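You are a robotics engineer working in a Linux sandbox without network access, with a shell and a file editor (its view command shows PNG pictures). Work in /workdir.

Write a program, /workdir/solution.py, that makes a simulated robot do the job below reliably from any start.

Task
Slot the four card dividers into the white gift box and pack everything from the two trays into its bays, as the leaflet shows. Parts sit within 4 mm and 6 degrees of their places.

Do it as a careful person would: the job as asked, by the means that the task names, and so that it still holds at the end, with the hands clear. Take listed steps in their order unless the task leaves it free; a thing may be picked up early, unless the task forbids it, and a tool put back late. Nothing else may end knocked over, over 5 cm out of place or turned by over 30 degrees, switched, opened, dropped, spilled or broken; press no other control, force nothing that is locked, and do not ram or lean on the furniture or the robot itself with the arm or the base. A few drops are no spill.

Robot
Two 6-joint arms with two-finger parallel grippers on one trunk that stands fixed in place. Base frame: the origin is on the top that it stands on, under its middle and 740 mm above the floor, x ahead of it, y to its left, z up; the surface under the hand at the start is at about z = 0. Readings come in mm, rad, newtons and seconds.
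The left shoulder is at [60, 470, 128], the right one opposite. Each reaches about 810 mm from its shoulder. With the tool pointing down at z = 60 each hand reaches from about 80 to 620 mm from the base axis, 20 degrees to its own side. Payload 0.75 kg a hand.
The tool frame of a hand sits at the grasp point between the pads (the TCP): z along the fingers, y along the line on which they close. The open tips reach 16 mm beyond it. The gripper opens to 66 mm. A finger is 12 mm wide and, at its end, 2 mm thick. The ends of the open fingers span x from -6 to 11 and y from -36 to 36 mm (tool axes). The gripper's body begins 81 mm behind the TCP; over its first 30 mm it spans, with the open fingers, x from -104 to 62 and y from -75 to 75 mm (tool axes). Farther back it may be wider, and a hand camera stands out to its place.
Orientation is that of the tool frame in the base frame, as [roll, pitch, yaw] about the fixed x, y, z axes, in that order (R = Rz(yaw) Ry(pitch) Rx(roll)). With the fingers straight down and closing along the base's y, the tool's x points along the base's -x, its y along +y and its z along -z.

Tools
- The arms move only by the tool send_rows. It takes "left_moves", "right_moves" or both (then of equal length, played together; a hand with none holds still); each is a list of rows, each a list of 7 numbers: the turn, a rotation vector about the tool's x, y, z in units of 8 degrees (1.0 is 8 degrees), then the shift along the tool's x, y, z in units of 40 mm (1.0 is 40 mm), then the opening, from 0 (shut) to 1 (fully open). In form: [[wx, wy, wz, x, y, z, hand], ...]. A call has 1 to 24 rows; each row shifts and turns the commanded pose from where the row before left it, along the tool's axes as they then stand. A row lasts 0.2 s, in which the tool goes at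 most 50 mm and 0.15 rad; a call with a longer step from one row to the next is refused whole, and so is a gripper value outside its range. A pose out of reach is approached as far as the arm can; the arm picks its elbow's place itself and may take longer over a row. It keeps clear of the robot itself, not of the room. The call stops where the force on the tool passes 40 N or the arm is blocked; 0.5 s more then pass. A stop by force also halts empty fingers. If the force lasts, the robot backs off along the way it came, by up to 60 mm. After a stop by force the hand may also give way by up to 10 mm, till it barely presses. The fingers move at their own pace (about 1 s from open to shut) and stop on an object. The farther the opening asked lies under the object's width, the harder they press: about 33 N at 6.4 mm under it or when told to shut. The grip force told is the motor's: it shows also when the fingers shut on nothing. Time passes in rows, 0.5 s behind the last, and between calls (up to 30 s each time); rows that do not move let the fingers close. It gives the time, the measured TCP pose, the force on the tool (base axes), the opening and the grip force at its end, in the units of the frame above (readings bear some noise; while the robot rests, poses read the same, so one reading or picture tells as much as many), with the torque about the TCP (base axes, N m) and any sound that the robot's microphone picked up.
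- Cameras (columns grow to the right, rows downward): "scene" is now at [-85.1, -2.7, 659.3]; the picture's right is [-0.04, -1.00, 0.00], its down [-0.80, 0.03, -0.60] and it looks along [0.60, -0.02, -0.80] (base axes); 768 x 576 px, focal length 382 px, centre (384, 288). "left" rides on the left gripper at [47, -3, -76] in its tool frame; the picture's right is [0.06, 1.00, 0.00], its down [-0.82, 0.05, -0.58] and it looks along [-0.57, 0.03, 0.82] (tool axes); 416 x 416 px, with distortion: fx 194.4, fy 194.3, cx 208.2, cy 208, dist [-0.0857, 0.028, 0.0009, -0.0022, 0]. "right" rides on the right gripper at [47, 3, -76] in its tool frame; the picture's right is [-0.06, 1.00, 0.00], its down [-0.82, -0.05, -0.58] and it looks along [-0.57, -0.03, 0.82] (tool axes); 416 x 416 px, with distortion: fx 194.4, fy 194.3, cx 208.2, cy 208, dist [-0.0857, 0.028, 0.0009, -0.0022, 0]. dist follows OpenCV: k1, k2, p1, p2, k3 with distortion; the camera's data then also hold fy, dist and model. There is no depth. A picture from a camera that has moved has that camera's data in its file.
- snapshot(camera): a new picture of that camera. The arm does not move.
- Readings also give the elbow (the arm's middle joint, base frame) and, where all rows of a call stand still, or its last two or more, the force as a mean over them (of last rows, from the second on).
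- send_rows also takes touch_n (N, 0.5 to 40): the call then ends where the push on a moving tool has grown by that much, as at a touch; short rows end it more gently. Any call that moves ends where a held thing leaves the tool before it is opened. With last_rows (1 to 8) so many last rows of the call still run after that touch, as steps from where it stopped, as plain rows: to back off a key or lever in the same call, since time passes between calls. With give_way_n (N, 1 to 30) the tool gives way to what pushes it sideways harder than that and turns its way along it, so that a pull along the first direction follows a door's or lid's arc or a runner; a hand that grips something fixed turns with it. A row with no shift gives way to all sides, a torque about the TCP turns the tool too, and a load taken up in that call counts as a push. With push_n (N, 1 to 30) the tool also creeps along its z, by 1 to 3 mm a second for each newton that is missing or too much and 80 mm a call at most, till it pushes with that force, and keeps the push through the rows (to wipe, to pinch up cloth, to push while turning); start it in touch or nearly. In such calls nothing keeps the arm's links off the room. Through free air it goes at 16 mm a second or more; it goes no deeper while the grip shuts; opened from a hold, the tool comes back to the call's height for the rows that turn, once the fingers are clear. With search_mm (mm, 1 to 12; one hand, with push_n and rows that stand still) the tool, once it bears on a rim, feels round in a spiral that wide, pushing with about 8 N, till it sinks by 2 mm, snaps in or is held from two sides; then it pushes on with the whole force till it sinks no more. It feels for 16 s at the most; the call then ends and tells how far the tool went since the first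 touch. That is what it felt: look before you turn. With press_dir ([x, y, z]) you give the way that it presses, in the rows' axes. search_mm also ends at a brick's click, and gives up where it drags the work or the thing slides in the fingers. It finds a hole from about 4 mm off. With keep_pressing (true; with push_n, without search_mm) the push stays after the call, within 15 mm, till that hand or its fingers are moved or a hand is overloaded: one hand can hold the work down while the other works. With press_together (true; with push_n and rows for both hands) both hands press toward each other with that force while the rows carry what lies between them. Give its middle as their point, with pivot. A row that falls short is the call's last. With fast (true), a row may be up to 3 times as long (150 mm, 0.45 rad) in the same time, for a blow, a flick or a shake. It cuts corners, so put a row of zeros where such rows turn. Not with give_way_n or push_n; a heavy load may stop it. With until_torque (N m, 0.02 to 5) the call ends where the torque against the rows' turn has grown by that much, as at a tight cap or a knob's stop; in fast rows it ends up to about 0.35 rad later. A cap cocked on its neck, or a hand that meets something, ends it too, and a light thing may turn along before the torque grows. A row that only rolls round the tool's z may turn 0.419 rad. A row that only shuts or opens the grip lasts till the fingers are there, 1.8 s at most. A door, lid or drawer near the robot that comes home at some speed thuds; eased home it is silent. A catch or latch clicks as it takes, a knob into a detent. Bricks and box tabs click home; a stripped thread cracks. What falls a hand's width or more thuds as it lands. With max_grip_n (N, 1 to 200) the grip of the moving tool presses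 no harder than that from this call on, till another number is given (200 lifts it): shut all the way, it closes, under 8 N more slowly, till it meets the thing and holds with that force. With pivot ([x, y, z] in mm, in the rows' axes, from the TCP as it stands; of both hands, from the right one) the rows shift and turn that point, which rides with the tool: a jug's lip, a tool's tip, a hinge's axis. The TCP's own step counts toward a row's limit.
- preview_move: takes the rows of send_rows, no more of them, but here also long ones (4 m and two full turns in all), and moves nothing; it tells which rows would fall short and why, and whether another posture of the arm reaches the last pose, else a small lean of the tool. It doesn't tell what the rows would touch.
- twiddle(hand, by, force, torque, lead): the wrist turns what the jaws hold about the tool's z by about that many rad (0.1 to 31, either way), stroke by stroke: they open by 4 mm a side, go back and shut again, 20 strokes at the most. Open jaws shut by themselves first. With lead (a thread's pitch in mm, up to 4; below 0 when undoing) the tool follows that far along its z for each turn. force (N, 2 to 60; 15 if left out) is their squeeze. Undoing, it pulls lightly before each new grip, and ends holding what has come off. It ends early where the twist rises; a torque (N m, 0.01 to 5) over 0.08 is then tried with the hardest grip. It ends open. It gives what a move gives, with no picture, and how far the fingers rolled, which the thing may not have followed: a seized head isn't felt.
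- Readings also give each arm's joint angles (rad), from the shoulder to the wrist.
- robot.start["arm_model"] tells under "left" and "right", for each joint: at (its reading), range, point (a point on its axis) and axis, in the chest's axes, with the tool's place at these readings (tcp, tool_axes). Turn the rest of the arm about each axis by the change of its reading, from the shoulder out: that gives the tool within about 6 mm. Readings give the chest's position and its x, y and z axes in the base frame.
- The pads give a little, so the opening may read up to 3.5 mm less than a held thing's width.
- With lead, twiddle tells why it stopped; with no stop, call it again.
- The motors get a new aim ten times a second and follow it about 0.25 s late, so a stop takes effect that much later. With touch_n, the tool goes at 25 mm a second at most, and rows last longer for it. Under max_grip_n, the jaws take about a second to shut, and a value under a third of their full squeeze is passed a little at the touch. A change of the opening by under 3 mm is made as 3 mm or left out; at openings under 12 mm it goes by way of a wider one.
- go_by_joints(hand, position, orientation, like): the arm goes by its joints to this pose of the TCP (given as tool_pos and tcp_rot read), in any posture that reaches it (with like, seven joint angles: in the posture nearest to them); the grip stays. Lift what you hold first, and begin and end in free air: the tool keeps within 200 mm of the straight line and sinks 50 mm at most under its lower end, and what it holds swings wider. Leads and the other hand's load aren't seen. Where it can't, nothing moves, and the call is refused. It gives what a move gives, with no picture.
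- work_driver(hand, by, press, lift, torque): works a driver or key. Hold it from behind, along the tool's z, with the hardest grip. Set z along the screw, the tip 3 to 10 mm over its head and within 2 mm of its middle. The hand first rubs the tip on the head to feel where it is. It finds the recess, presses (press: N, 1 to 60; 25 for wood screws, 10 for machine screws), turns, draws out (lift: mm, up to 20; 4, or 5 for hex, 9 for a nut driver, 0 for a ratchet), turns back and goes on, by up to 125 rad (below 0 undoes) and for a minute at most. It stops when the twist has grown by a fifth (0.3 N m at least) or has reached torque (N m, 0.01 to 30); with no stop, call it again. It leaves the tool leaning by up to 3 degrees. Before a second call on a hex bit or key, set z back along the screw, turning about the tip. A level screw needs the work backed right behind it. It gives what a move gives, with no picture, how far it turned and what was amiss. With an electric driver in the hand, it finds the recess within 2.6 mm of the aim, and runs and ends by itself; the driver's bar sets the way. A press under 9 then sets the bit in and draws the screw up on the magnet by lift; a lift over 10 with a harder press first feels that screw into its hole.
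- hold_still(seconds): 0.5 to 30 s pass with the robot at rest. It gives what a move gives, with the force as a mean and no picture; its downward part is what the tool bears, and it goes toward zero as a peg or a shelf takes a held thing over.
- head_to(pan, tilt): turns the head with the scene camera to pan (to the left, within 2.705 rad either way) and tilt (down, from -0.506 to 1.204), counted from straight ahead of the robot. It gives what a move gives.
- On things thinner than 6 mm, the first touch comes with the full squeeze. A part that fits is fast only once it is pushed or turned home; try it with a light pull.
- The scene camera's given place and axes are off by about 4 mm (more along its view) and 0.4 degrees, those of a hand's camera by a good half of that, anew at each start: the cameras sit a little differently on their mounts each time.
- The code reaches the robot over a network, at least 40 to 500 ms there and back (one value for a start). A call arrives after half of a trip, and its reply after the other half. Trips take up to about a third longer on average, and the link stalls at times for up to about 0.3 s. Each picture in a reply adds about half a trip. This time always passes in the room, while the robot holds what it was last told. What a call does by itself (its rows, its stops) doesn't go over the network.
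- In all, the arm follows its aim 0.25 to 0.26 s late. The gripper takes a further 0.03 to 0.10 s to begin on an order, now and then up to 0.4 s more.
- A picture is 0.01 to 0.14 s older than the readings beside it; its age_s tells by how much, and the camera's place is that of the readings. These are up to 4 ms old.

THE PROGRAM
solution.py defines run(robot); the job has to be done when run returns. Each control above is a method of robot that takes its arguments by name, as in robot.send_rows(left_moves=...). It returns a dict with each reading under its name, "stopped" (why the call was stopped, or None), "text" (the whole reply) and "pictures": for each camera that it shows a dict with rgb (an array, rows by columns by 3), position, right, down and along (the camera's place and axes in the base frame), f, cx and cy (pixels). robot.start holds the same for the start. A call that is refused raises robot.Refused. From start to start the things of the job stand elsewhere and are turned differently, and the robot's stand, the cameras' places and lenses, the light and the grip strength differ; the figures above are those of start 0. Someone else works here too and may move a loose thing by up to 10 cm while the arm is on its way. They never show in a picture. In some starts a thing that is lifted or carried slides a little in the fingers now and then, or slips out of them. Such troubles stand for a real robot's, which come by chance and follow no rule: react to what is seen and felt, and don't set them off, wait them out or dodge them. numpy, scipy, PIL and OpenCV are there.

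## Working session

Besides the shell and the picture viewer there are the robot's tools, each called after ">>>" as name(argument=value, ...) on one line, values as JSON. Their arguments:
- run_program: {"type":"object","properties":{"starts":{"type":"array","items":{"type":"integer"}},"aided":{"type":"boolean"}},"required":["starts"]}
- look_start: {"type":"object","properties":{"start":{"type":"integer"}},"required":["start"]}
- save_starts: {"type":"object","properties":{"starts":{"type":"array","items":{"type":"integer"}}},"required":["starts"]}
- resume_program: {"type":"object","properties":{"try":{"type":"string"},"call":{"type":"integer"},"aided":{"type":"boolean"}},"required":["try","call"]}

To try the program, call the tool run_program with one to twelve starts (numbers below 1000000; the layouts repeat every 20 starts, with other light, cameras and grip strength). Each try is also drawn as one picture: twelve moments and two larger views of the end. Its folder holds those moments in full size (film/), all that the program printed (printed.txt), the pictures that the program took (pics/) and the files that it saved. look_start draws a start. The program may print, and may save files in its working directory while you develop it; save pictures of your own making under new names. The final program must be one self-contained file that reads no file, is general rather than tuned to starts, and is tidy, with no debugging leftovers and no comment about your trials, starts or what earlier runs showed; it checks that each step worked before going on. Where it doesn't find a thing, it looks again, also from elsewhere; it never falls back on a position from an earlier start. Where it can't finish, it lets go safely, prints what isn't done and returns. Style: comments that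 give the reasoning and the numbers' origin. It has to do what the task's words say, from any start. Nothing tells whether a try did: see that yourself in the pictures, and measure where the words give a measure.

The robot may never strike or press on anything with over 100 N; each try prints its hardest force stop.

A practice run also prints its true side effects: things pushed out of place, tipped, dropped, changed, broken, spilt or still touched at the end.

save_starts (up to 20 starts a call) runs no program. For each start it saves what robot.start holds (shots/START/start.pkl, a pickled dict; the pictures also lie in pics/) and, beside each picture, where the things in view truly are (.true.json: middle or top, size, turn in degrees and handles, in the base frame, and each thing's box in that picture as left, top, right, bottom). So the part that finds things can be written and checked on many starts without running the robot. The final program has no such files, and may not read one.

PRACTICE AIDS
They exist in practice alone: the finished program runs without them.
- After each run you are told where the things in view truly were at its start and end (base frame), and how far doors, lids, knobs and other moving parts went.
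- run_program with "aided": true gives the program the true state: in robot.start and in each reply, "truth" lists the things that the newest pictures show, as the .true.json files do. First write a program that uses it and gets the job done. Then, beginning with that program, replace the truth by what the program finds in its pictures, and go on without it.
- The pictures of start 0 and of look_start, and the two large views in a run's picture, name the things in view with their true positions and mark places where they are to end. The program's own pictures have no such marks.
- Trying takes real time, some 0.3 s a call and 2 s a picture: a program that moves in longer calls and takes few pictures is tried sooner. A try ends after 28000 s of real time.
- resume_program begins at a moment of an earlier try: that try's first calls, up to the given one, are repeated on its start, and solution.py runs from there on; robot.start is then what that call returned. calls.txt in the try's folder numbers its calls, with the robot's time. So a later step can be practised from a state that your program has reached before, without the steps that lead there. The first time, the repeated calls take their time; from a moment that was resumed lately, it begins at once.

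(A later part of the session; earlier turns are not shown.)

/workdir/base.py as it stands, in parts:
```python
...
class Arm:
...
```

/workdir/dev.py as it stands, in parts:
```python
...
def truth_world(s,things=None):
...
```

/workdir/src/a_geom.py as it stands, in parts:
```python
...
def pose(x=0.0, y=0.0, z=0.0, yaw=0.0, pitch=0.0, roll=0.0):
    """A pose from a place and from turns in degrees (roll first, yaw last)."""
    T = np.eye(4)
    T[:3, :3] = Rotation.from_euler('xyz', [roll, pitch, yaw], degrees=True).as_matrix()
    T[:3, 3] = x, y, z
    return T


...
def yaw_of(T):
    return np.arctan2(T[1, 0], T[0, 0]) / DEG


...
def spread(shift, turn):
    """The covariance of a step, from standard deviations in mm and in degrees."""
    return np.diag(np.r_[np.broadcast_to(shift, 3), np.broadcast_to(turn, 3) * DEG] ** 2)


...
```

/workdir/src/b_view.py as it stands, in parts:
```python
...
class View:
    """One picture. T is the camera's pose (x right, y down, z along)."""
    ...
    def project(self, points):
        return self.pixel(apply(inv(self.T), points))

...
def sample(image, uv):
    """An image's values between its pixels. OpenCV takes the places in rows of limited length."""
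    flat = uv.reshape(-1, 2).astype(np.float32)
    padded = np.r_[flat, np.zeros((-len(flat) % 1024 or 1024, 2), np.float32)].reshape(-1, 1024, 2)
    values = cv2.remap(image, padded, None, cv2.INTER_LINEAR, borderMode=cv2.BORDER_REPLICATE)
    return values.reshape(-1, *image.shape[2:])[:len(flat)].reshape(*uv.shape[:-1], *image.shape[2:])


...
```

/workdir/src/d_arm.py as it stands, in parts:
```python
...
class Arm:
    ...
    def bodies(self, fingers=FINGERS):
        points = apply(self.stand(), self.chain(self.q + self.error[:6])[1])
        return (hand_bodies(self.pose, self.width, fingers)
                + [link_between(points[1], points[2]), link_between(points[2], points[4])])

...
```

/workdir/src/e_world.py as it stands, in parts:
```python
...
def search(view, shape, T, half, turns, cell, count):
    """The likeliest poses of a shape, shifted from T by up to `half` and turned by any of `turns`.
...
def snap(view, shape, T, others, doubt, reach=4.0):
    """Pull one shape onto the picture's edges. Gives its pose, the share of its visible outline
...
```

```bash
cd /workdir; cat > t15.py <<'E'
from dev import *
def white(view):
    g=np.stack(np.meshgrid(np.arange(200,480,4.),np.arange(-180,120,4.),[0.]),-1)
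    L=np.log(sample(view.smooth,view.project(g))).reshape(-1,3);b=L.min(1)
    return np.median(L[b>np.percentile(b,75)],0)-np.log(215+DARK)
for s in map(int,sys.argv[1:]):
    st=pickle.load(open(f'shots/{s}/start.pkl','rb'));v=View(st['pictures']['scene']);v.tint=white(v);W=truth_world(s)
    arms=[b for side in('left','right') for b in Arm(side,st,0).bodies(FINGER_BLINDS)]
    print('==',s,v.tint);t0=time.time();line=[]
    for k in dict.fromkeys(k for k,T in W):
        Ts=[T for kk,T in W if kk==k];sh=SHAPES[k];t1=time.time()
        others=[(SHAPES[kk],T) for kk,T in W if kk=='tray' and k not in('tray','box')]+arms
        if k in('tray','box'): C=sorted([c for y in((300,-340) if k=='tray' else (0,)) for c in search(v,sh,pose(350,y),150,np.arange(-21,22,3),4,4)],key=lambda c:-c[0])
        else:
            tr=min((T for kk,T in W if kk=='tray'),key=lambda T:abs(T[1,3]-Ts[0][1,3]));y0=round((yaw_of(Ts[0])-yaw_of(tr))/90)*90
            stp=min(10,180/sh.radius);C=search(v,sh,tr@pose(z=4,yaw=y0),140,np.arange(-2,3)*stp,2,len(Ts)+3)
        out=[]
        for sc,T in C:
            T2,f,n=snap(v,sh,T,others,spread((4,4,.1),(.1,.1,3)))
            d=min(np.linalg.norm(T2[:2,3]-X[:2,3]) for X in Ts);out.append('%s%.2f/%.2f'%('*' if d<8 else '',sc,f))
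        line.append('%s: %s'%(k[:5],' '.join(out[:len(Ts)+2])))
    print(' | '.join(line),'%.1fs'%(time.time()-t0))
E
python t15.py 0 3 7 19
```

```text
== 0 [0.1  0.08 0.03]
box: *0.21/0.69 0.12/0.38 0.12/0.36 | short: *0.32/0.85 0.26/0.75 0.25/0.67 0.25/0.57 0.25/0.58 | long : 0.29/0.70 0.27/0.65 0.26/0.65 | tray: *0.40/0.79 *0.25/0.76 0.25/0.46 0.23/0.32 | inser: *0.52/0.93 0.28/0.49 0.26/0.45 | bottl: *0.48/0.69 *0.44/0.70 0.29/0.41 0.24/0.48 | batte: *0.34/0.40 *0.32/0.45 0.23/0.28 0.22/0.19 | charg: *0.56/0.95 *0.50/0.95 0.42/0.72 0.37/0.65 | tube: *0.71/0.86 *0.70/0.90 0.23/0.43 0.23/0.43 | cable: *0.48/0.69 0.17/0.33 0.15/0.33 | tea: *0.25/0.56 0.15/0.18 0.14/0.21 | denta: *0.26/0.49 0.18/0.33 0.11/0.15 | comb: *0.33/0.90 0.20/0.58 0.17/0.46 | cotto: *0.19/0.61 *0.18/0.59 0.14/0.51 | towel: *0.64/0.84 *0.60/0.92 0.23/0.31 0.21/0.33 2.0s
== 3 [-0.03  0.01 -0.  ]
box: *0.31/0.74 0.16/0.36 0.14/0.24 | short: *0.31/0.83 0.27/0.71 0.26/0.67 0.25/0.67 0.23/0.66 | long : 0.27/0.67 0.25/0.69 0.25/0.64 | tray: *0.25/0.76 0.17/0.30 0.16/0.31 0.16/0.31 | inser: *0.54/0.91 0.28/0.41 0.27/0.51 | bottl: 0.46/0.64 0.45/0.73 0.28/0.37 0.24/0.47 | batte: *0.32/0.38 *0.30/0.45 0.30/0.19 0.26/0.19 | charg: *0.58/0.94 *0.53/0.96 0.40/0.72 0.37/0.71 | tube: *0.69/0.92 *0.67/0.92 0.26/0.47 0.25/0.26 | cable: *0.37/0.66 0.16/0.32 0.15/0.27 | tea: 0.25/0.57 0.18/0.12 0.12/0.10 | denta: *0.31/0.61 0.09/0.22 0.07/0.18 | comb: 0.39/0.93 0.17/0.43 0.14/0.27 | cotto: 0.16/0.35 0.16/0.35 0.13/0.21 | towel: 0.60/0.77 0.57/0.92 0.23/0.36 0.22/0.27 1.9s
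== 7 [0.05 0.05 0.03]
box: *0.35/0.81 0.15/0.44 0.15/0.48 | short: *0.28/0.77 0.21/0.66 0.21/0.63 0.20/0.55 0.20/0.51 | long : 0.24/0.89 0.23/0.61 0.21/0.74 | tray: *0.27/0.75 0.20/0.32 0.19/0.28 0.19/0.31 | inser: *0.53/0.93 0.27/0.49 0.26/0.48 | bottl: 0.45/0.71 0.44/0.67 0.28/0.33 0.25/0.48 | batte: *0.33/0.40 *0.27/0.46 0.22/0.28 0.20/0.17 | charg: *0.58/0.98 *0.49/0.98 0.43/0.75 0.41/0.71 | tube: 0.68/0.92 0.67/0.92 0.28/0.51 0.27/0.45 | cable: *0.42/0.72 0.16/0.28 0.16/0.38 | tea: 0.24/0.53 0.17/0.16 0.14/0.12 | denta: 0.35/0.59 0.26/0.36 0.21/0.21 | comb: 0.44/0.94 0.29/0.79 0.19/0.43 | cotto: 0.26/0.65 0.22/0.61 0.21/0.56 | towel: 0.57/0.77 0.53/0.96 0.22/0.54 0.20/0.26 1.8s
== 19 [0.1  0.07 0.01]
box: 0.25/0.74 0.12/0.38 0.11/0.34 | short: 0.25/0.70 0.21/0.61 0.19/0.55 0.18/0.48 0.18/0.48 | long : 0.30/0.83 0.23/0.67 0.22/0.70 | tray: *0.25/0.64 0.19/0.29 0.19/0.22 0.18/0.24 | inser: 0.51/0.90 0.28/0.41 0.27/0.48 | bottl: 0.46/0.71 0.45/0.69 0.32/0.36 0.24/0.46 | batte: 0.33/0.18 0.30/0.48 0.28/0.35 0.26/0.19 | charg: 0.57/0.90 0.53/0.98 0.41/0.75 0.40/0.71 | tube: 0.71/0.90 0.66/0.90 0.30/0.54 0.25/0.45 | cable: 0.39/0.67 0.17/0.35 0.16/0.26 | tea: 0.29/0.63 0.20/0.17 0.14/0.15 | denta: 0.32/0.59 0.10/0.32 0.08/0.27 | comb: 0.42/0.92 0.31/0.75 0.17/0.40 | cotto: 0.22/0.38 0.20/0.35 0.18/0.35 | towel: 0.55/0.77 0.52/0.82 0.23/0.32 0.20/0.52 1.8s
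```

```bash
cd /workdir && ls -la . src && cat src/a_geom.py
```

```text
.:
total 964
drwxr-xr-x  9 agent agent   4096 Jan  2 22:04 .
drwxr-xr-x 22 root  root    4096 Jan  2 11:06 ..
-rw-r--r--  1 agent agent  35257 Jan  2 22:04 all
-rw-r--r--  1 agent agent    718 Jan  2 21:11 an1.py
-rw-r--r--  1 agent agent    705 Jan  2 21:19 an2.py
-rw-r--r--  1 agent agent   1908 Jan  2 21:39 an3.py
-rw-r--r--  1 agent agent   1603 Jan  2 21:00 base.py
-rw-r--r--  1 agent agent   2982 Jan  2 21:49 bundle.py
-rw-r--r--  1 agent agent    809 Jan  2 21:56 cal7.pkl
-rw-r--r--  1 agent agent  79020 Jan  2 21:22 cams.pkl
-rw-r--r--  1 agent agent   8442 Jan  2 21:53 cams0.pkl
-rw-r--r--  1 agent agent   8442 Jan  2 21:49 cams7.pkl
-rw-r--r--  1 agent agent   3195 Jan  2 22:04 dev.py
-rw-r--r--  1 agent agent  15128 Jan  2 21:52 fit7.pkl
-rw-r--r--  1 agent agent  17080 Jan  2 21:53 fitb0.pkl
-rw-r--r--  1 agent agent  17270 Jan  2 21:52 fitb7.pkl
-rw-r--r--  1 agent agent 622632 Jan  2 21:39 fric.pkl
-rw-r--r--  1 agent agent   1193 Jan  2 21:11 kin.py
-rw-r--r--  1 agent agent    540 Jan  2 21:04 mont.py
-rw-r--r--  1 agent agent   6064 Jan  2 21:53 o0.txt
drwxr-xr-x  2 agent agent   4096 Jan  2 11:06 pics
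drwxr-xr-x 14 agent agent   4096 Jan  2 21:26 runs
-rw-r--r--  1 agent agent   5582 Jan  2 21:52 shapes_dev.py
drwxr-xr-x 22 agent agent   4096 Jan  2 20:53 shots
-rw-r--r--  1 agent agent   6339 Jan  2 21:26 solution.py
drwxr-xr-x  2 agent agent   4096 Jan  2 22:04 src
drwxr-xr-x  2 agent agent   4096 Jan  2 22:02 src_old
drwxr-xr-x  3 agent agent   4096 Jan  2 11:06 start0
-rw-r--r--  1 agent agent    513 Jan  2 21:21 t1.py
-rw-r--r--  1 agent agent   2494 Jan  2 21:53 t10.py
-rw-r--r--  1 agent agent   1603 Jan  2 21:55 t11.py
-rw-r--r--  1 agent agent   1408 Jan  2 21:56 t12.py
-rw-r--r--  1 agent agent   3075 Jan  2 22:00 t13.py
-rw-r--r--  1 agent agent    315 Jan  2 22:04 t14.py
-rw-r--r--  1 agent agent   1507 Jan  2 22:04 t15.py
-rw-r--r--  1 agent agent   1544 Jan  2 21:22 t2.py
-rw-r--r--  1 agent agent    585 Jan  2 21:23 t3.py
-rw-r--r--  1 agent agent    708 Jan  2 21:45 t4.py
-rw-r--r--  1 agent agent   1273 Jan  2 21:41 t5.py
-rw-r--r--  1 agent agent    773 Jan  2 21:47 t6.py
-rw-r--r--  1 agent agent    593 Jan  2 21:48 t7.py
-rw-r--r--  1 agent agent   1125 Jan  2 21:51 t8.py
-rw-r--r--  1 agent agent   1027 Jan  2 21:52 t9.py
drwxr-xr-x  2 agent agent   4096 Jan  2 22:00 v

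src:
total 60
drwxr-xr-x 2 agent agent 4096 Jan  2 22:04 .
drwxr-xr-x 9 agent agent 4096 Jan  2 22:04 ..
-rw-r--r-- 1 agent agent 8509 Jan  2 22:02 a_geom.py
-rw-r--r-- 1 agent agent 8996 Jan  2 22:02 b_view.py
-rw-r--r-- 1 agent agent 4542 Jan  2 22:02 c_things.py
-rw-r--r-- 1 agent agent 9048 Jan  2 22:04 d_arm.py
-rw-r--r-- 1 agent agent 4162 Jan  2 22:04 e_world.py
import itertools

import cv2
import numpy as np
from scipy.spatial import ConvexHull
from scipy.spatial.transform import Rotation

DEG = np.pi / 180


# ----------------------------------------------------------------------------
# Poses: 4 x 4 matrices, lengths in mm
# ----------------------------------------------------------------------------
def pose(x=0.0, y=0.0, z=0.0, yaw=0.0, pitch=0.0, roll=0.0):
    """A pose from a place and from turns in degrees (roll first, yaw last)."""
    T = np.eye(4)
    T[:3, :3] = Rotation.from_euler('xyz', [roll, pitch, yaw], degrees=True).as_matrix()
    T[:3, 3] = x, y, z
    return T


def inv(T):
    out = np.eye(4)
    out[:3, :3] = T[:3, :3].T
    out[:3, 3] = -T[:3, :3].T @ T[:3, 3]
    return out


def apply(T, points):
    return np.asarray(points, float) @ T[:3, :3].T + T[:3, 3]


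def twist(step):
    """The pose of a small step: a shift in mm and a rotation vector."""
    T = np.eye(4)
    T[:3, :3] = cv2.Rodrigues(np.array(step[3:], float))[0]
    T[:3, 3] = step[:3]
    return T


def step_of(T):
    return np.r_[T[:3, 3], Rotation.from_matrix(T[:3, :3]).as_rotvec()]


def adjoint(T):
    """Turns a small step of the frame T into the same motion of the frame it is given in."""
    out = np.zeros((6, 6))
    out[:3, :3] = out[3:, 3:] = T[:3, :3]
    out[:3, 3:] = np.cross(T[:3, 3], T[:3, :3].T).T
    return out


def shifted(T, shift):
    out = T.copy()
    out[:3, 3] += shift
    return out


def raised(T, height):
    return shifted(T, (0, 0, height))


def between(A, B, share):
    return A @ twist(share * step_of(inv(A) @ B))


def apart(A, B):
    """The distance in mm and the angle in degrees between two poses."""
    step = step_of(inv(A) @ B)
    return np.linalg.norm(step[:3]), np.linalg.norm(step[3:]) / DEG


def yaw_of(T):
    return np.arctan2(T[1, 0], T[0, 0]) / DEG


def tilt_of(T):
    return np.arccos(min(1.0, T[2, 2])) / DEG


def unit(v):
    return v / np.maximum(np.linalg.norm(v, axis=-1, keepdims=True), 1e-9)


def spread(shift, turn):
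    """The covariance of a step, from standard deviations in mm and in degrees."""
    return np.diag(np.r_[np.broadcast_to(shift, 3), np.broadcast_to(turn, 3) * DEG] ** 2)


# ----------------------------------------------------------------------------
# Shapes: every thing is a few convex solids with a rough colour
# ----------------------------------------------------------------------------
class Solid:
    """The convex hull of some points, with samples along its edges."""

    def __init__(self, points, colour=(30, 30, 30), spacing=2.0):
        self.points = np.array(points, float)
        self.colour = np.array(colour, float)
        hull = ConvexHull(self.points)
        self.planes = np.unique(np.round(hull.equations, 5) + 0.0, axis=0)
        self.low, self.high = self.points.min(0), self.points.max(0)
        self.middle = (self.low + self.high) / 2
        self.radius = np.linalg.norm(self.points - self.middle, axis=1).max()
        rows = []
        for face, (corners, beside) in enumerate(zip(hull.simplices, hull.neighbors)):
            for k, other in enumerate(beside):
                n1, n2 = hull.equations[face, :3], hull.equations[other, :3]
                if other < face or n1 @ n2 > 0.9999:
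                    continue
                a, b = np.delete(corners, k)
                length = np.linalg.norm(self.points[a] - self.points[b])
                count = max(1, int(round(length / spacing)))
                rows += [[a, b, (i + 0.5) / count, length / count, *n1, *n2] for i in range(count)]
        self.samples = np.array(rows)

    def edges(self):
        """Rows of place, direction, length, and the normals of the two faces."""
        a, b = (self.points[self.samples[:, k].astype(int)] for k in (0, 1))
        return np.c_[a + (b - a) * self.samples[:, 2:3], unit(b - a), self.samples[:, 3:]]

    def enter(self, origin, rays):
        """How far along each ray it is hit (inf: missed), and the normal there."""
        outside = self.planes[:, :3] @ origin + self.planes[:, 3]
        slope = rays @ self.planes[:, :3].T
        slope[np.abs(slope) < 1e-9] = 1e-9
        far = -outside / slope
        way_in = np.where(slope < 0, far, -np.inf)
        face = way_in.argmax(1)
        near = way_in[np.arange(len(rays)), face]
        hit = (near > 0) & (near <= np.where(slope > 0, far, np.inf).min(1))
        return np.where(hit, near, np.inf), self.planes[face, :3]


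def block(xs, ys, zs, colour=(30, 30, 30), round_off=0.0, spacing=2.0):
    """A cuboid; its edges may be rounded off with a radius."""
    if not round_off:
        return Solid(list(itertools.product(xs, ys, zs)), colour, spacing)
    ball = [(1, 0, 0), (0, 1, 0), (0, 0, 1), (.707, .707, 0), (.707, 0, .707), (0, .707, .707)]
    limits = np.sort([xs, ys, zs], axis=1)
    points = []
    for corner in itertools.product((0, 1), repeat=3):
        sign = 2 * np.array(corner) - 1
        points += [limits[range(3), corner] + sign * round_off * (np.array(b) - 1) for b in ball]
    return Solid(points, colour, spacing)


def ring(rx, ry, count=20):
    turn = (np.arange(count) + 0.5) * 2 * np.pi / count
    return np.c_[rx * np.cos(turn), ry * np.sin(turn)]


def turned(profile, colour, y=0.0):
    """A round solid about z, from (radius, height) pairs."""
    return Solid([(u, y + v, z) for r, z in profile for u, v in ring(r, r)], colour)


class Shape:
    def __init__(self, solids):
        self.solids = solids
        self.edges = np.vstack([s.edges() for s in solids])
        self.corners = np.vstack([s.points for s in solids])
        self.frame = np.vstack([self.corners, self.edges[:, :3]])
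        self.low, self.high = self.corners.min(0), self.corners.max(0)
        self.middle = (self.low + self.high) / 2
        self.radius = np.linalg.norm(self.corners - self.middle, axis=1).max()

    def distance(self, points, limit):
        """How far the nearest of the points lies outside (below 0: inside), up to a limit."""
        points = points[((points > self.low - limit) & (points < self.high + limit)).all(1)]
        for solid in self.solids if len(points) else ():
            near = points[((points > solid.low - limit) & (points < solid.high + limit)).all(1)]
            if len(near):
                limit = min(limit, (near @ solid.planes[:, :3].T + solid.planes[:, 3]).max(1).min())
        return limit


def gap(some, others, limit=10.0):
    """The least distance between two lists of (shape, pose) bodies, up to a limit."""
    for (a, A), (b, B) in itertools.product(some, others):
        T = inv(B) @ A
        middle = apply(T, a.middle)
        if np.linalg.norm(middle - np.clip(middle, b.low, b.high)) < a.radius + max(limit, 0):
            reach = max(limit, 0.1)
            limit = min(limit, b.distance(apply(T, a.frame), reach), a.distance(apply(inv(T), b.frame), reach))
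    return limit


def near_sphere(origin, rays, middle, radius):
    to = middle - origin
    along = rays @ to
    return (to @ to - along ** 2 < radius ** 2) & (along > -radius)


TABLE = (165, 135, 70)
DARK = 20.0  # added to colours before their log, so that grain in black parts makes no edges


def shaded(colour, up):
    """The light comes from above, so faces are the brighter the more they look up."""
    return colour * (0.66 + 0.34 * np.maximum(up, 0))[:, None]


def cast(bodies, origin, rays):
    """Trace unit rays through (shape, pose) bodies and onto the table.

    Gives the depth, the number of the body hit (-1: none) and the log of the colour there.
    """
    depth = np.where(rays[:, 2] < -1e-3, -origin[2] / np.minimum(rays[:, 2], -1e-3), np.inf)
    owner = np.full(len(rays), -1)
    colour = np.tile(TABLE, (len(rays), 1)).astype(float)
    for number, (shape, T) in enumerate(bodies):
        close = np.flatnonzero(near_sphere(origin, rays, apply(T, shape.middle), shape.radius))
        if not len(close):
            continue
        start, local = apply(inv(T), origin), rays[close] @ T[:3, :3]
        for solid in shape.solids:
            near = near_sphere(start, local, solid.middle, solid.radius)
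            if near.any():
                far, normal = solid.enter(start, local[near])
                first = far < depth[close[near]]
                some = close[near][first]
                depth[some], owner[some] = far[first], number
                colour[some] = shaded(solid.colour, normal[first] @ T[2, :3])
    return depth, owner, np.log(colour + DARK)
```

```bash
cd /workdir && cat src/b_view.py src/c_things.py
```

```text
# ----------------------------------------------------------------------------
# Pictures, and the edges of shapes in them
# ----------------------------------------------------------------------------
class View:
    """One picture. T is the camera's pose (x right, y down, z along)."""

    def __init__(self, picture):
        self.rgb = np.asarray(picture['rgb'])
        self.smooth = cv2.GaussianBlur(self.rgb.astype(np.float32), (0, 0), 0.5) + np.float32(DARK)
        self.f = np.array([picture['f'], picture.get('fy', picture['f'])], float)
        # The centre is given from the picture's corner; arrays count from the first pixel's middle.
        self.centre = np.array([picture['cx'], picture['cy']], float) - 0.5
        self.dist = np.asarray(picture.get('dist', np.zeros(5)), float)
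        axes = np.array([picture['right'], picture['down'], picture['along']], float).T
        self.T = np.eye(4)
        self.T[:3, :3] = Rotation.from_matrix(axes).as_matrix()
        self.T[:3, 3] = picture['position']

    def pixel(self, points):
        """Project points that are given in the camera's own axes."""
        depth = np.maximum(points[..., 2], 1.0)
        x, y = points[..., 0] / depth, points[..., 1] / depth
        if self.dist.any():
            # Far outside the lens's field its polynomial means nothing, so it is capped there.
            r2 = np.minimum(x * x + y * y, 3.0)
            k1, k2, p1, p2, k3 = self.dist
            gain = 1 + r2 * (k1 + r2 * (k2 + r2 * k3))
            x, y = (x * gain + 2 * p1 * x * y + p2 * (r2 + 2 * x * x),
                    y * gain + 2 * p2 * x * y + p1 * (r2 + 2 * y * y))
        return np.stack([x, y], -1) * self.f + self.centre

    def project(self, points):
        return self.pixel(apply(inv(self.T), points))

    def sees(self, uv, margin=3):
        height, width = self.rgb.shape[:2]
        return ((uv[..., 0] >= margin) & (uv[..., 0] <= width - 1 - margin)
                & (uv[..., 1] >= margin) & (uv[..., 1] <= height - 1 - margin))


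def sample(image, uv):
    """An image's values between its pixels. OpenCV takes the places in rows of limited length."""
    flat = uv.reshape(-1, 2).astype(np.float32)
    padded = np.r_[flat, np.zeros((-len(flat) % 1024 or 1024, 2), np.float32)].reshape(-1, 1024, 2)
    values = cv2.remap(image, padded, None, cv2.INTER_LINEAR, borderMode=cv2.BORDER_REPLICATE)
    return values.reshape(-1, *image.shape[2:])[:len(flat)].reshape(*uv.shape[:-1], *image.shape[2:])


class Outline:
    """Points on the visible edges of the wanted bodies, as a view should show them.

    For each point: its body, its place on that body, its pixel, the edge's normal in the
    picture, and the colours and bodies expected before and behind the edge along that normal.
    """

    def __init__(self, view, bodies, wanted, spacing=3.0):
        origin, rows = view.T[:3, 3], []
        for number in wanted:
            shape, T = bodies[number]
            e = shape.edges
            sight = e[:, :3] - apply(inv(T), origin)
            front1, front2 = (sight * e[:, 7:10]).sum(1) < 0, (sight * e[:, 10:13]).sum(1) < 0
            crease = (e[:, 7:10] * e[:, 10:13]).sum(1) < 0.6
            index = np.flatnonzero((front1 != front2) | (crease & front1))
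            to_camera = inv(view.T) @ T
            P, tangent = apply(to_camera, e[index, :3]), e[index, 3:6] @ to_camera[:3, :3].T
            uv = view.pixel(P)
            run = (view.pixel(P + 0.1 * tangent) - uv) * 10
            length = np.linalg.norm(run, axis=1) * e[index, 6] * ((P[:, 2] > 15) & view.sees(uv))
            keep = np.diff(np.floor(np.r_[0, np.cumsum(length)] / spacing)) > 0
            rows.append(np.c_[np.full(len(P), number), index, e[index, :3], P, tangent, uv, unit(run)][keep])
        rows = np.vstack(rows)
        body, P, uv = rows[:, 0].astype(int), rows[:, 5:8], rows[:, 11:13]
        normal = np.c_[-rows[:, 14], rows[:, 13]]
        across = unit(np.cross(P, rows[:, 8:11]))
        across *= np.sign(((view.pixel(P + 0.1 * across) - uv) * normal).sum(1))[:, None]
        # One ray meets the edge, and one passes 0.6 px to either side of it.
        rays = np.vstack([unit(unit(P) + side * 0.6 / view.f[0] * across) for side in (0, -1, 1)])
        rays = rays @ view.T[:3, :3].T
        depth, owner, colour = cast(bodies, origin, rays)
        depth, owner, colour = depth.reshape(3, -1), owner.reshape(3, -1), colour.reshape(3, -1, 3)
        distance = np.linalg.norm(P, axis=1)
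        change = colour[2] - colour[1]
        contrast = np.linalg.norm(change, axis=1) / np.sqrt(3)
        keep = (depth[0] > distance - 0.8) & (contrast > 0.08) & (owner[1:] == body).any(0)
        # Where a thing stands on something, its edge is lost in the shade of the corner.
        foot = (rows[:, 4] < 1.0) & (depth[1:].max(0) < distance + 4)
        keep &= ~foot
        self.body, self.index, self.local = body[keep], rows[keep, 1].astype(int), rows[keep, 2:5]
        self.uv, self.normal = uv[keep], normal[keep]
        self.colours, self.owners = colour[1:, keep], owner[1:, keep]
        self.change, self.contrast = unit(change[keep]) / np.sqrt(3), contrast[keep]

    def keep(self, which):
        for name in ('body', 'index', 'local', 'uv', 'normal', 'change', 'contrast'):
            setattr(self, name, getattr(self, name)[which])
        self.colours, self.owners = self.colours[:, which], self.owners[:, which]

    def points(self, bodies):
        poses = np.array([T for _, T in bodies])[self.body]
        return np.einsum('nij,nj->ni', poses[:, :3, :3], self.local) + poses[:, :3, 3]

    def motion(self, view, bodies):
        """Project anew; tell how far each point moves along its normal for a step of its body
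        and for one of the camera."""
        P = apply(inv(view.T), self.points(bodies))
        self.uv = view.pixel(P)
        pull = np.stack([((view.pixel(P + 0.05 * axis) - self.uv) * self.normal).sum(1) / 0.05
                         for axis in np.eye(3)], 1)
        turns = np.array([T[:3, :3] for _, T in bodies])[self.body]
        on_body = np.einsum('nji,nj->ni', turns, pull @ view.T[:3, :3].T)
        return np.c_[on_body, np.cross(self.local, on_body)], -np.c_[pull, np.cross(P, pull)]

    def find_edges(self, view, reach):
        """Up to four edges within reach px of each point: their offsets and worth (0 to 1)."""
        reach = np.broadcast_to(reach, len(self.uv))[:, None]
        far = np.ceil(reach.max(initial=1.0)) + 1
        offsets = np.arange(-far, far + 0.1, 0.5)
        along = np.c_[self.normal[:, 1], -self.normal[:, 0]]
        line = self.uv[:, None] + self.normal[:, None] * offsets[:, None]
        profile = sum(sample(view.smooth, line + along[:, None] * k) for k in (-1.2, 0, 1.2)) / 3
        # Blur acts on the plain values, so they place an edge; their log weighs it, in shade too.
        plain, log = (np.einsum('nkc,nc->nk', values, self.change) for values in (profile, np.log(profile)))
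        slope = plain[:, 2:] - plain[:, :-2]
        before, here, after = slope[:, :-2], slope[:, 1:-1], slope[:, 2:]
        bend = np.minimum(before - 2 * here + after, -1e-9)
        place = offsets[2:-2] + 0.25 * np.clip((before - after) / bend, -1, 1)
        # A sharp edge spreads over about 3 px, and shade may take half of its contrast.
        strong = np.clip(self.contrast / 7, 0.025, 0.09)[:, None]
        worth = np.clip((log[:, 3:-1] - log[:, 1:-3] - 0.008) / strong, 0, 1)
        worth *= (here >= before) & (here > after) & (np.abs(place) <= reach) & view.sees(line[:, 2:-2], 1)
        best = np.argsort(-worth * (1 - 0.05 * np.abs(place) / reach), axis=1)[:, :4]
        return np.take_along_axis(place, best, 1), np.take_along_axis(worth, best, 1)


def settle(design, places, worth, information, offset, widths):
    """Robust least squares: the step that puts the points on edges found near them.

    Each point is shared among its edges by how well they agree; the width of that agreement
    shrinks from pass to pass. `information` and `offset` are the prior: the weight of, and the
    way back to, what was believed before. Also gives the new information and each point's fit.
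    """
    step = np.zeros(design.shape[1])
    for width in widths:
        width = np.broadcast_to(width, len(places))
        miss = places - (design @ step)[:, None]
        share = worth * np.exp(-0.5 * (miss / width[:, None]) ** 2)
        share /= share.sum(1, keepdims=True) + 0.25
        # Errors along one edge go together: seven points count as one of 0.4 px.
        weight = share.sum(1) / (7 * np.maximum(0.4, 0.5 * width) ** 2)
        aim = (share * places).sum(1) / (share.sum(1) + 1e-9)
        normal = design.T @ (design * weight[:, None]) + information
        step = np.linalg.solve(normal, design.T @ (weight * aim) + information @ offset)
    miss = places - (design @ step)[:, None]
    return step, normal, (worth * np.exp(-0.5 * (miss / 0.9) ** 2)).max(1, initial=0)


# ----------------------------------------------------------------------------
# The kit. Sizes are measured from close pictures. Each frame has its origin in the middle of
# the thing's underside, with the axes it has in the packed box: x to the back, y to the left.
# ----------------------------------------------------------------------------
WHITE, CARD, BLACK = (225, 225, 225), (190, 155, 110), (28, 28, 28)
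BOX_X, BOX_Y, RIM, WALL, FLOOR = 95.0, 129.5, 62.0, 2.5, 2.5
SLOTS_Y, SLOT_X = (81.3, 34.3, -56.8), -27.5  # the middles between the pairs of guide ribs
CARD_TOP = FLOOR + 36
TRAY_FLOOR = 4.0


def box_shape():
    x, y = BOX_X - WALL, BOX_Y - WALL
    solids = [block((-x, x), (-y, y), (0, FLOOR), (215, 215, 215), spacing=20)]
    for s in (-1, 1):
        solids += [block((s * x, s * BOX_X), (-BOX_Y, BOX_Y), (0, RIM), WHITE),
                   block((-BOX_X, BOX_X), (s * y, s * BOX_Y), (0, RIM), WHITE)]
        for k in (-1, 1):
            solids += [block((s * x, s * (x - 3)), (slot + 2.4 * k, slot + 4.8 * k), (FLOOR, CARD_TOP), WHITE)
                       for slot in SLOTS_Y]
            solids.append(block((SLOT_X + 2.4 * k, SLOT_X + 4.8 * k), (s * y, s * (y - 3)), (FLOOR, CARD_TOP), WHITE))
    return Shape(solids)


def tray_shape():
    solids = [block((-139, 139), (-139, 139), (0, TRAY_FLOOR), (75, 66, 60), spacing=20)]
    for s in (-1, 1):
        solids += [block((s * 133.2, s * 140), (-137, 137), (0, 11), (85, 50, 35), 2, 4),
                   block((-137, 137), (s * 133.2, s * 140), (0, 11), (85, 50, 35), 2, 4)]
    return Shape(solids)


def short_divider_shape():
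    """It has a notch from above, with a flared mouth, where the long divider crosses."""
    solids = [block((-91.3, 91.3), (-1.5, 1.5), (0, 18), CARD)]
    for s in (-1, 1):
        side = [(s * 91.3, 1), (s * 91.3, 36), (SLOT_X + s * 2.2, 1), (SLOT_X + s * 2.2, 33), (SLOT_X + s * 3.9, 36)]
        solids.append(Solid([(x, y, z) for x, z in side for y in (-1.5, 1.5)], CARD))
    return Shape(solids)


def long_divider_shape():
    """It has three slits from below."""
    ends = [126] + [slot + s * 2.2 for slot in SLOTS_Y for s in (1, -1)] + [-126]
    return Shape([block((-1.5, 1.5), (-126, 126), (18, 36), CARD)]
                 + [block((-1.5, 1.5), ends[i:i + 2], (0, 35), CARD) for i in (0, 2, 4, 6)])


def tube_shape():
    """As it lies: on its shoulder and its crimp, the axis sloping by 4 degrees."""
    lying = pose(z=11.9, pitch=4)
    cap = [(x, u, v) for x in (-56, -38) for u, v in ring(11.5, 11.5)]
    body = [(-36, u, v) for u, v in ring(12.3, 12.3)] + list(itertools.product([56], (-20, 20), (-0.4, 0.4)))
    return Shape([Solid(apply(lying, cap), BLACK), Solid(apply(lying, body), WHITE)])


def cable_shape():
    """An oval coil of twelve pieces, with a black strap across it."""
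    section = [(0, 5), (0, 12.8), (1.5, 16.7), (3.6, 16.7), (5.1, 12.8), (5.1, 5), (3.6, 1), (1.5, 1)]
    turns = np.arange(13) * np.pi / 6
    coil = [Solid([((27.5 - d) * np.cos(u), (19 - d) * np.sin(u), z) for u in turns[i:i + 2] for d, z in section],
                  (205, 205, 200)) for i in range(12)]
    return Shape(coil + [Solid([(x, u, 9 + v) for x in (-4.1, 4.1) for u, v in ring(20, 9, 12)], BLACK)])


def brick(length, width, height, colour, round_off=0.0):
    return block((-length / 2, length / 2), (-width / 2, width / 2), (0, height), colour, round_off)


def towel_shape():
    towel = brick(108, 40.6, 18, WHITE, 4)
    band = [(x, y * 1.01, z * 1.01) for x in (-12, 12) for _, y, z in towel.points]
    return Shape([towel, Solid(band, (200, 150, 90))])


SHAPES = {
    'box': box_shape(),
    'tray': tray_shape(),
    'short divider': short_divider_shape(),
    'long divider': long_divider_shape(),
    'tube': tube_shape(),
    'charger': Shape([brick(48, 33, 24, WHITE, 2.5)]),
    # The insert's two holes are drawn as dark discs.
    'insert': Shape([brick(54, 66, 30, (205, 165, 110))]
                    + [turned([(15.5, 29), (15.5, 30.1)], (95, 75, 50), y) for y in (-16.1, 16.1)]),
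    'dental kit': Shape([brick(112, 27, 16.5, (60, 170, 150))]),
    'comb': Shape([brick(112, 27, 16.5, (215, 135, 150))]),
    'cotton buds': Shape([brick(112, 27, 16.5, (125, 165, 60))]),
    'cable': cable_shape(),
    'tea': Shape([brick(54, 38, 30, (200, 175, 25))]),
    'towel': towel_shape(),
    'battery': Shape([brick(100, 28, 64, (45, 85, 190), 3.5)]),
    'bottle': Shape([turned([(14.3, 0), (14.3, 56.5), (10, 66)], (130, 75, 40)), turned([(10, 66), (10, 84)], BLACK)]),
}
```

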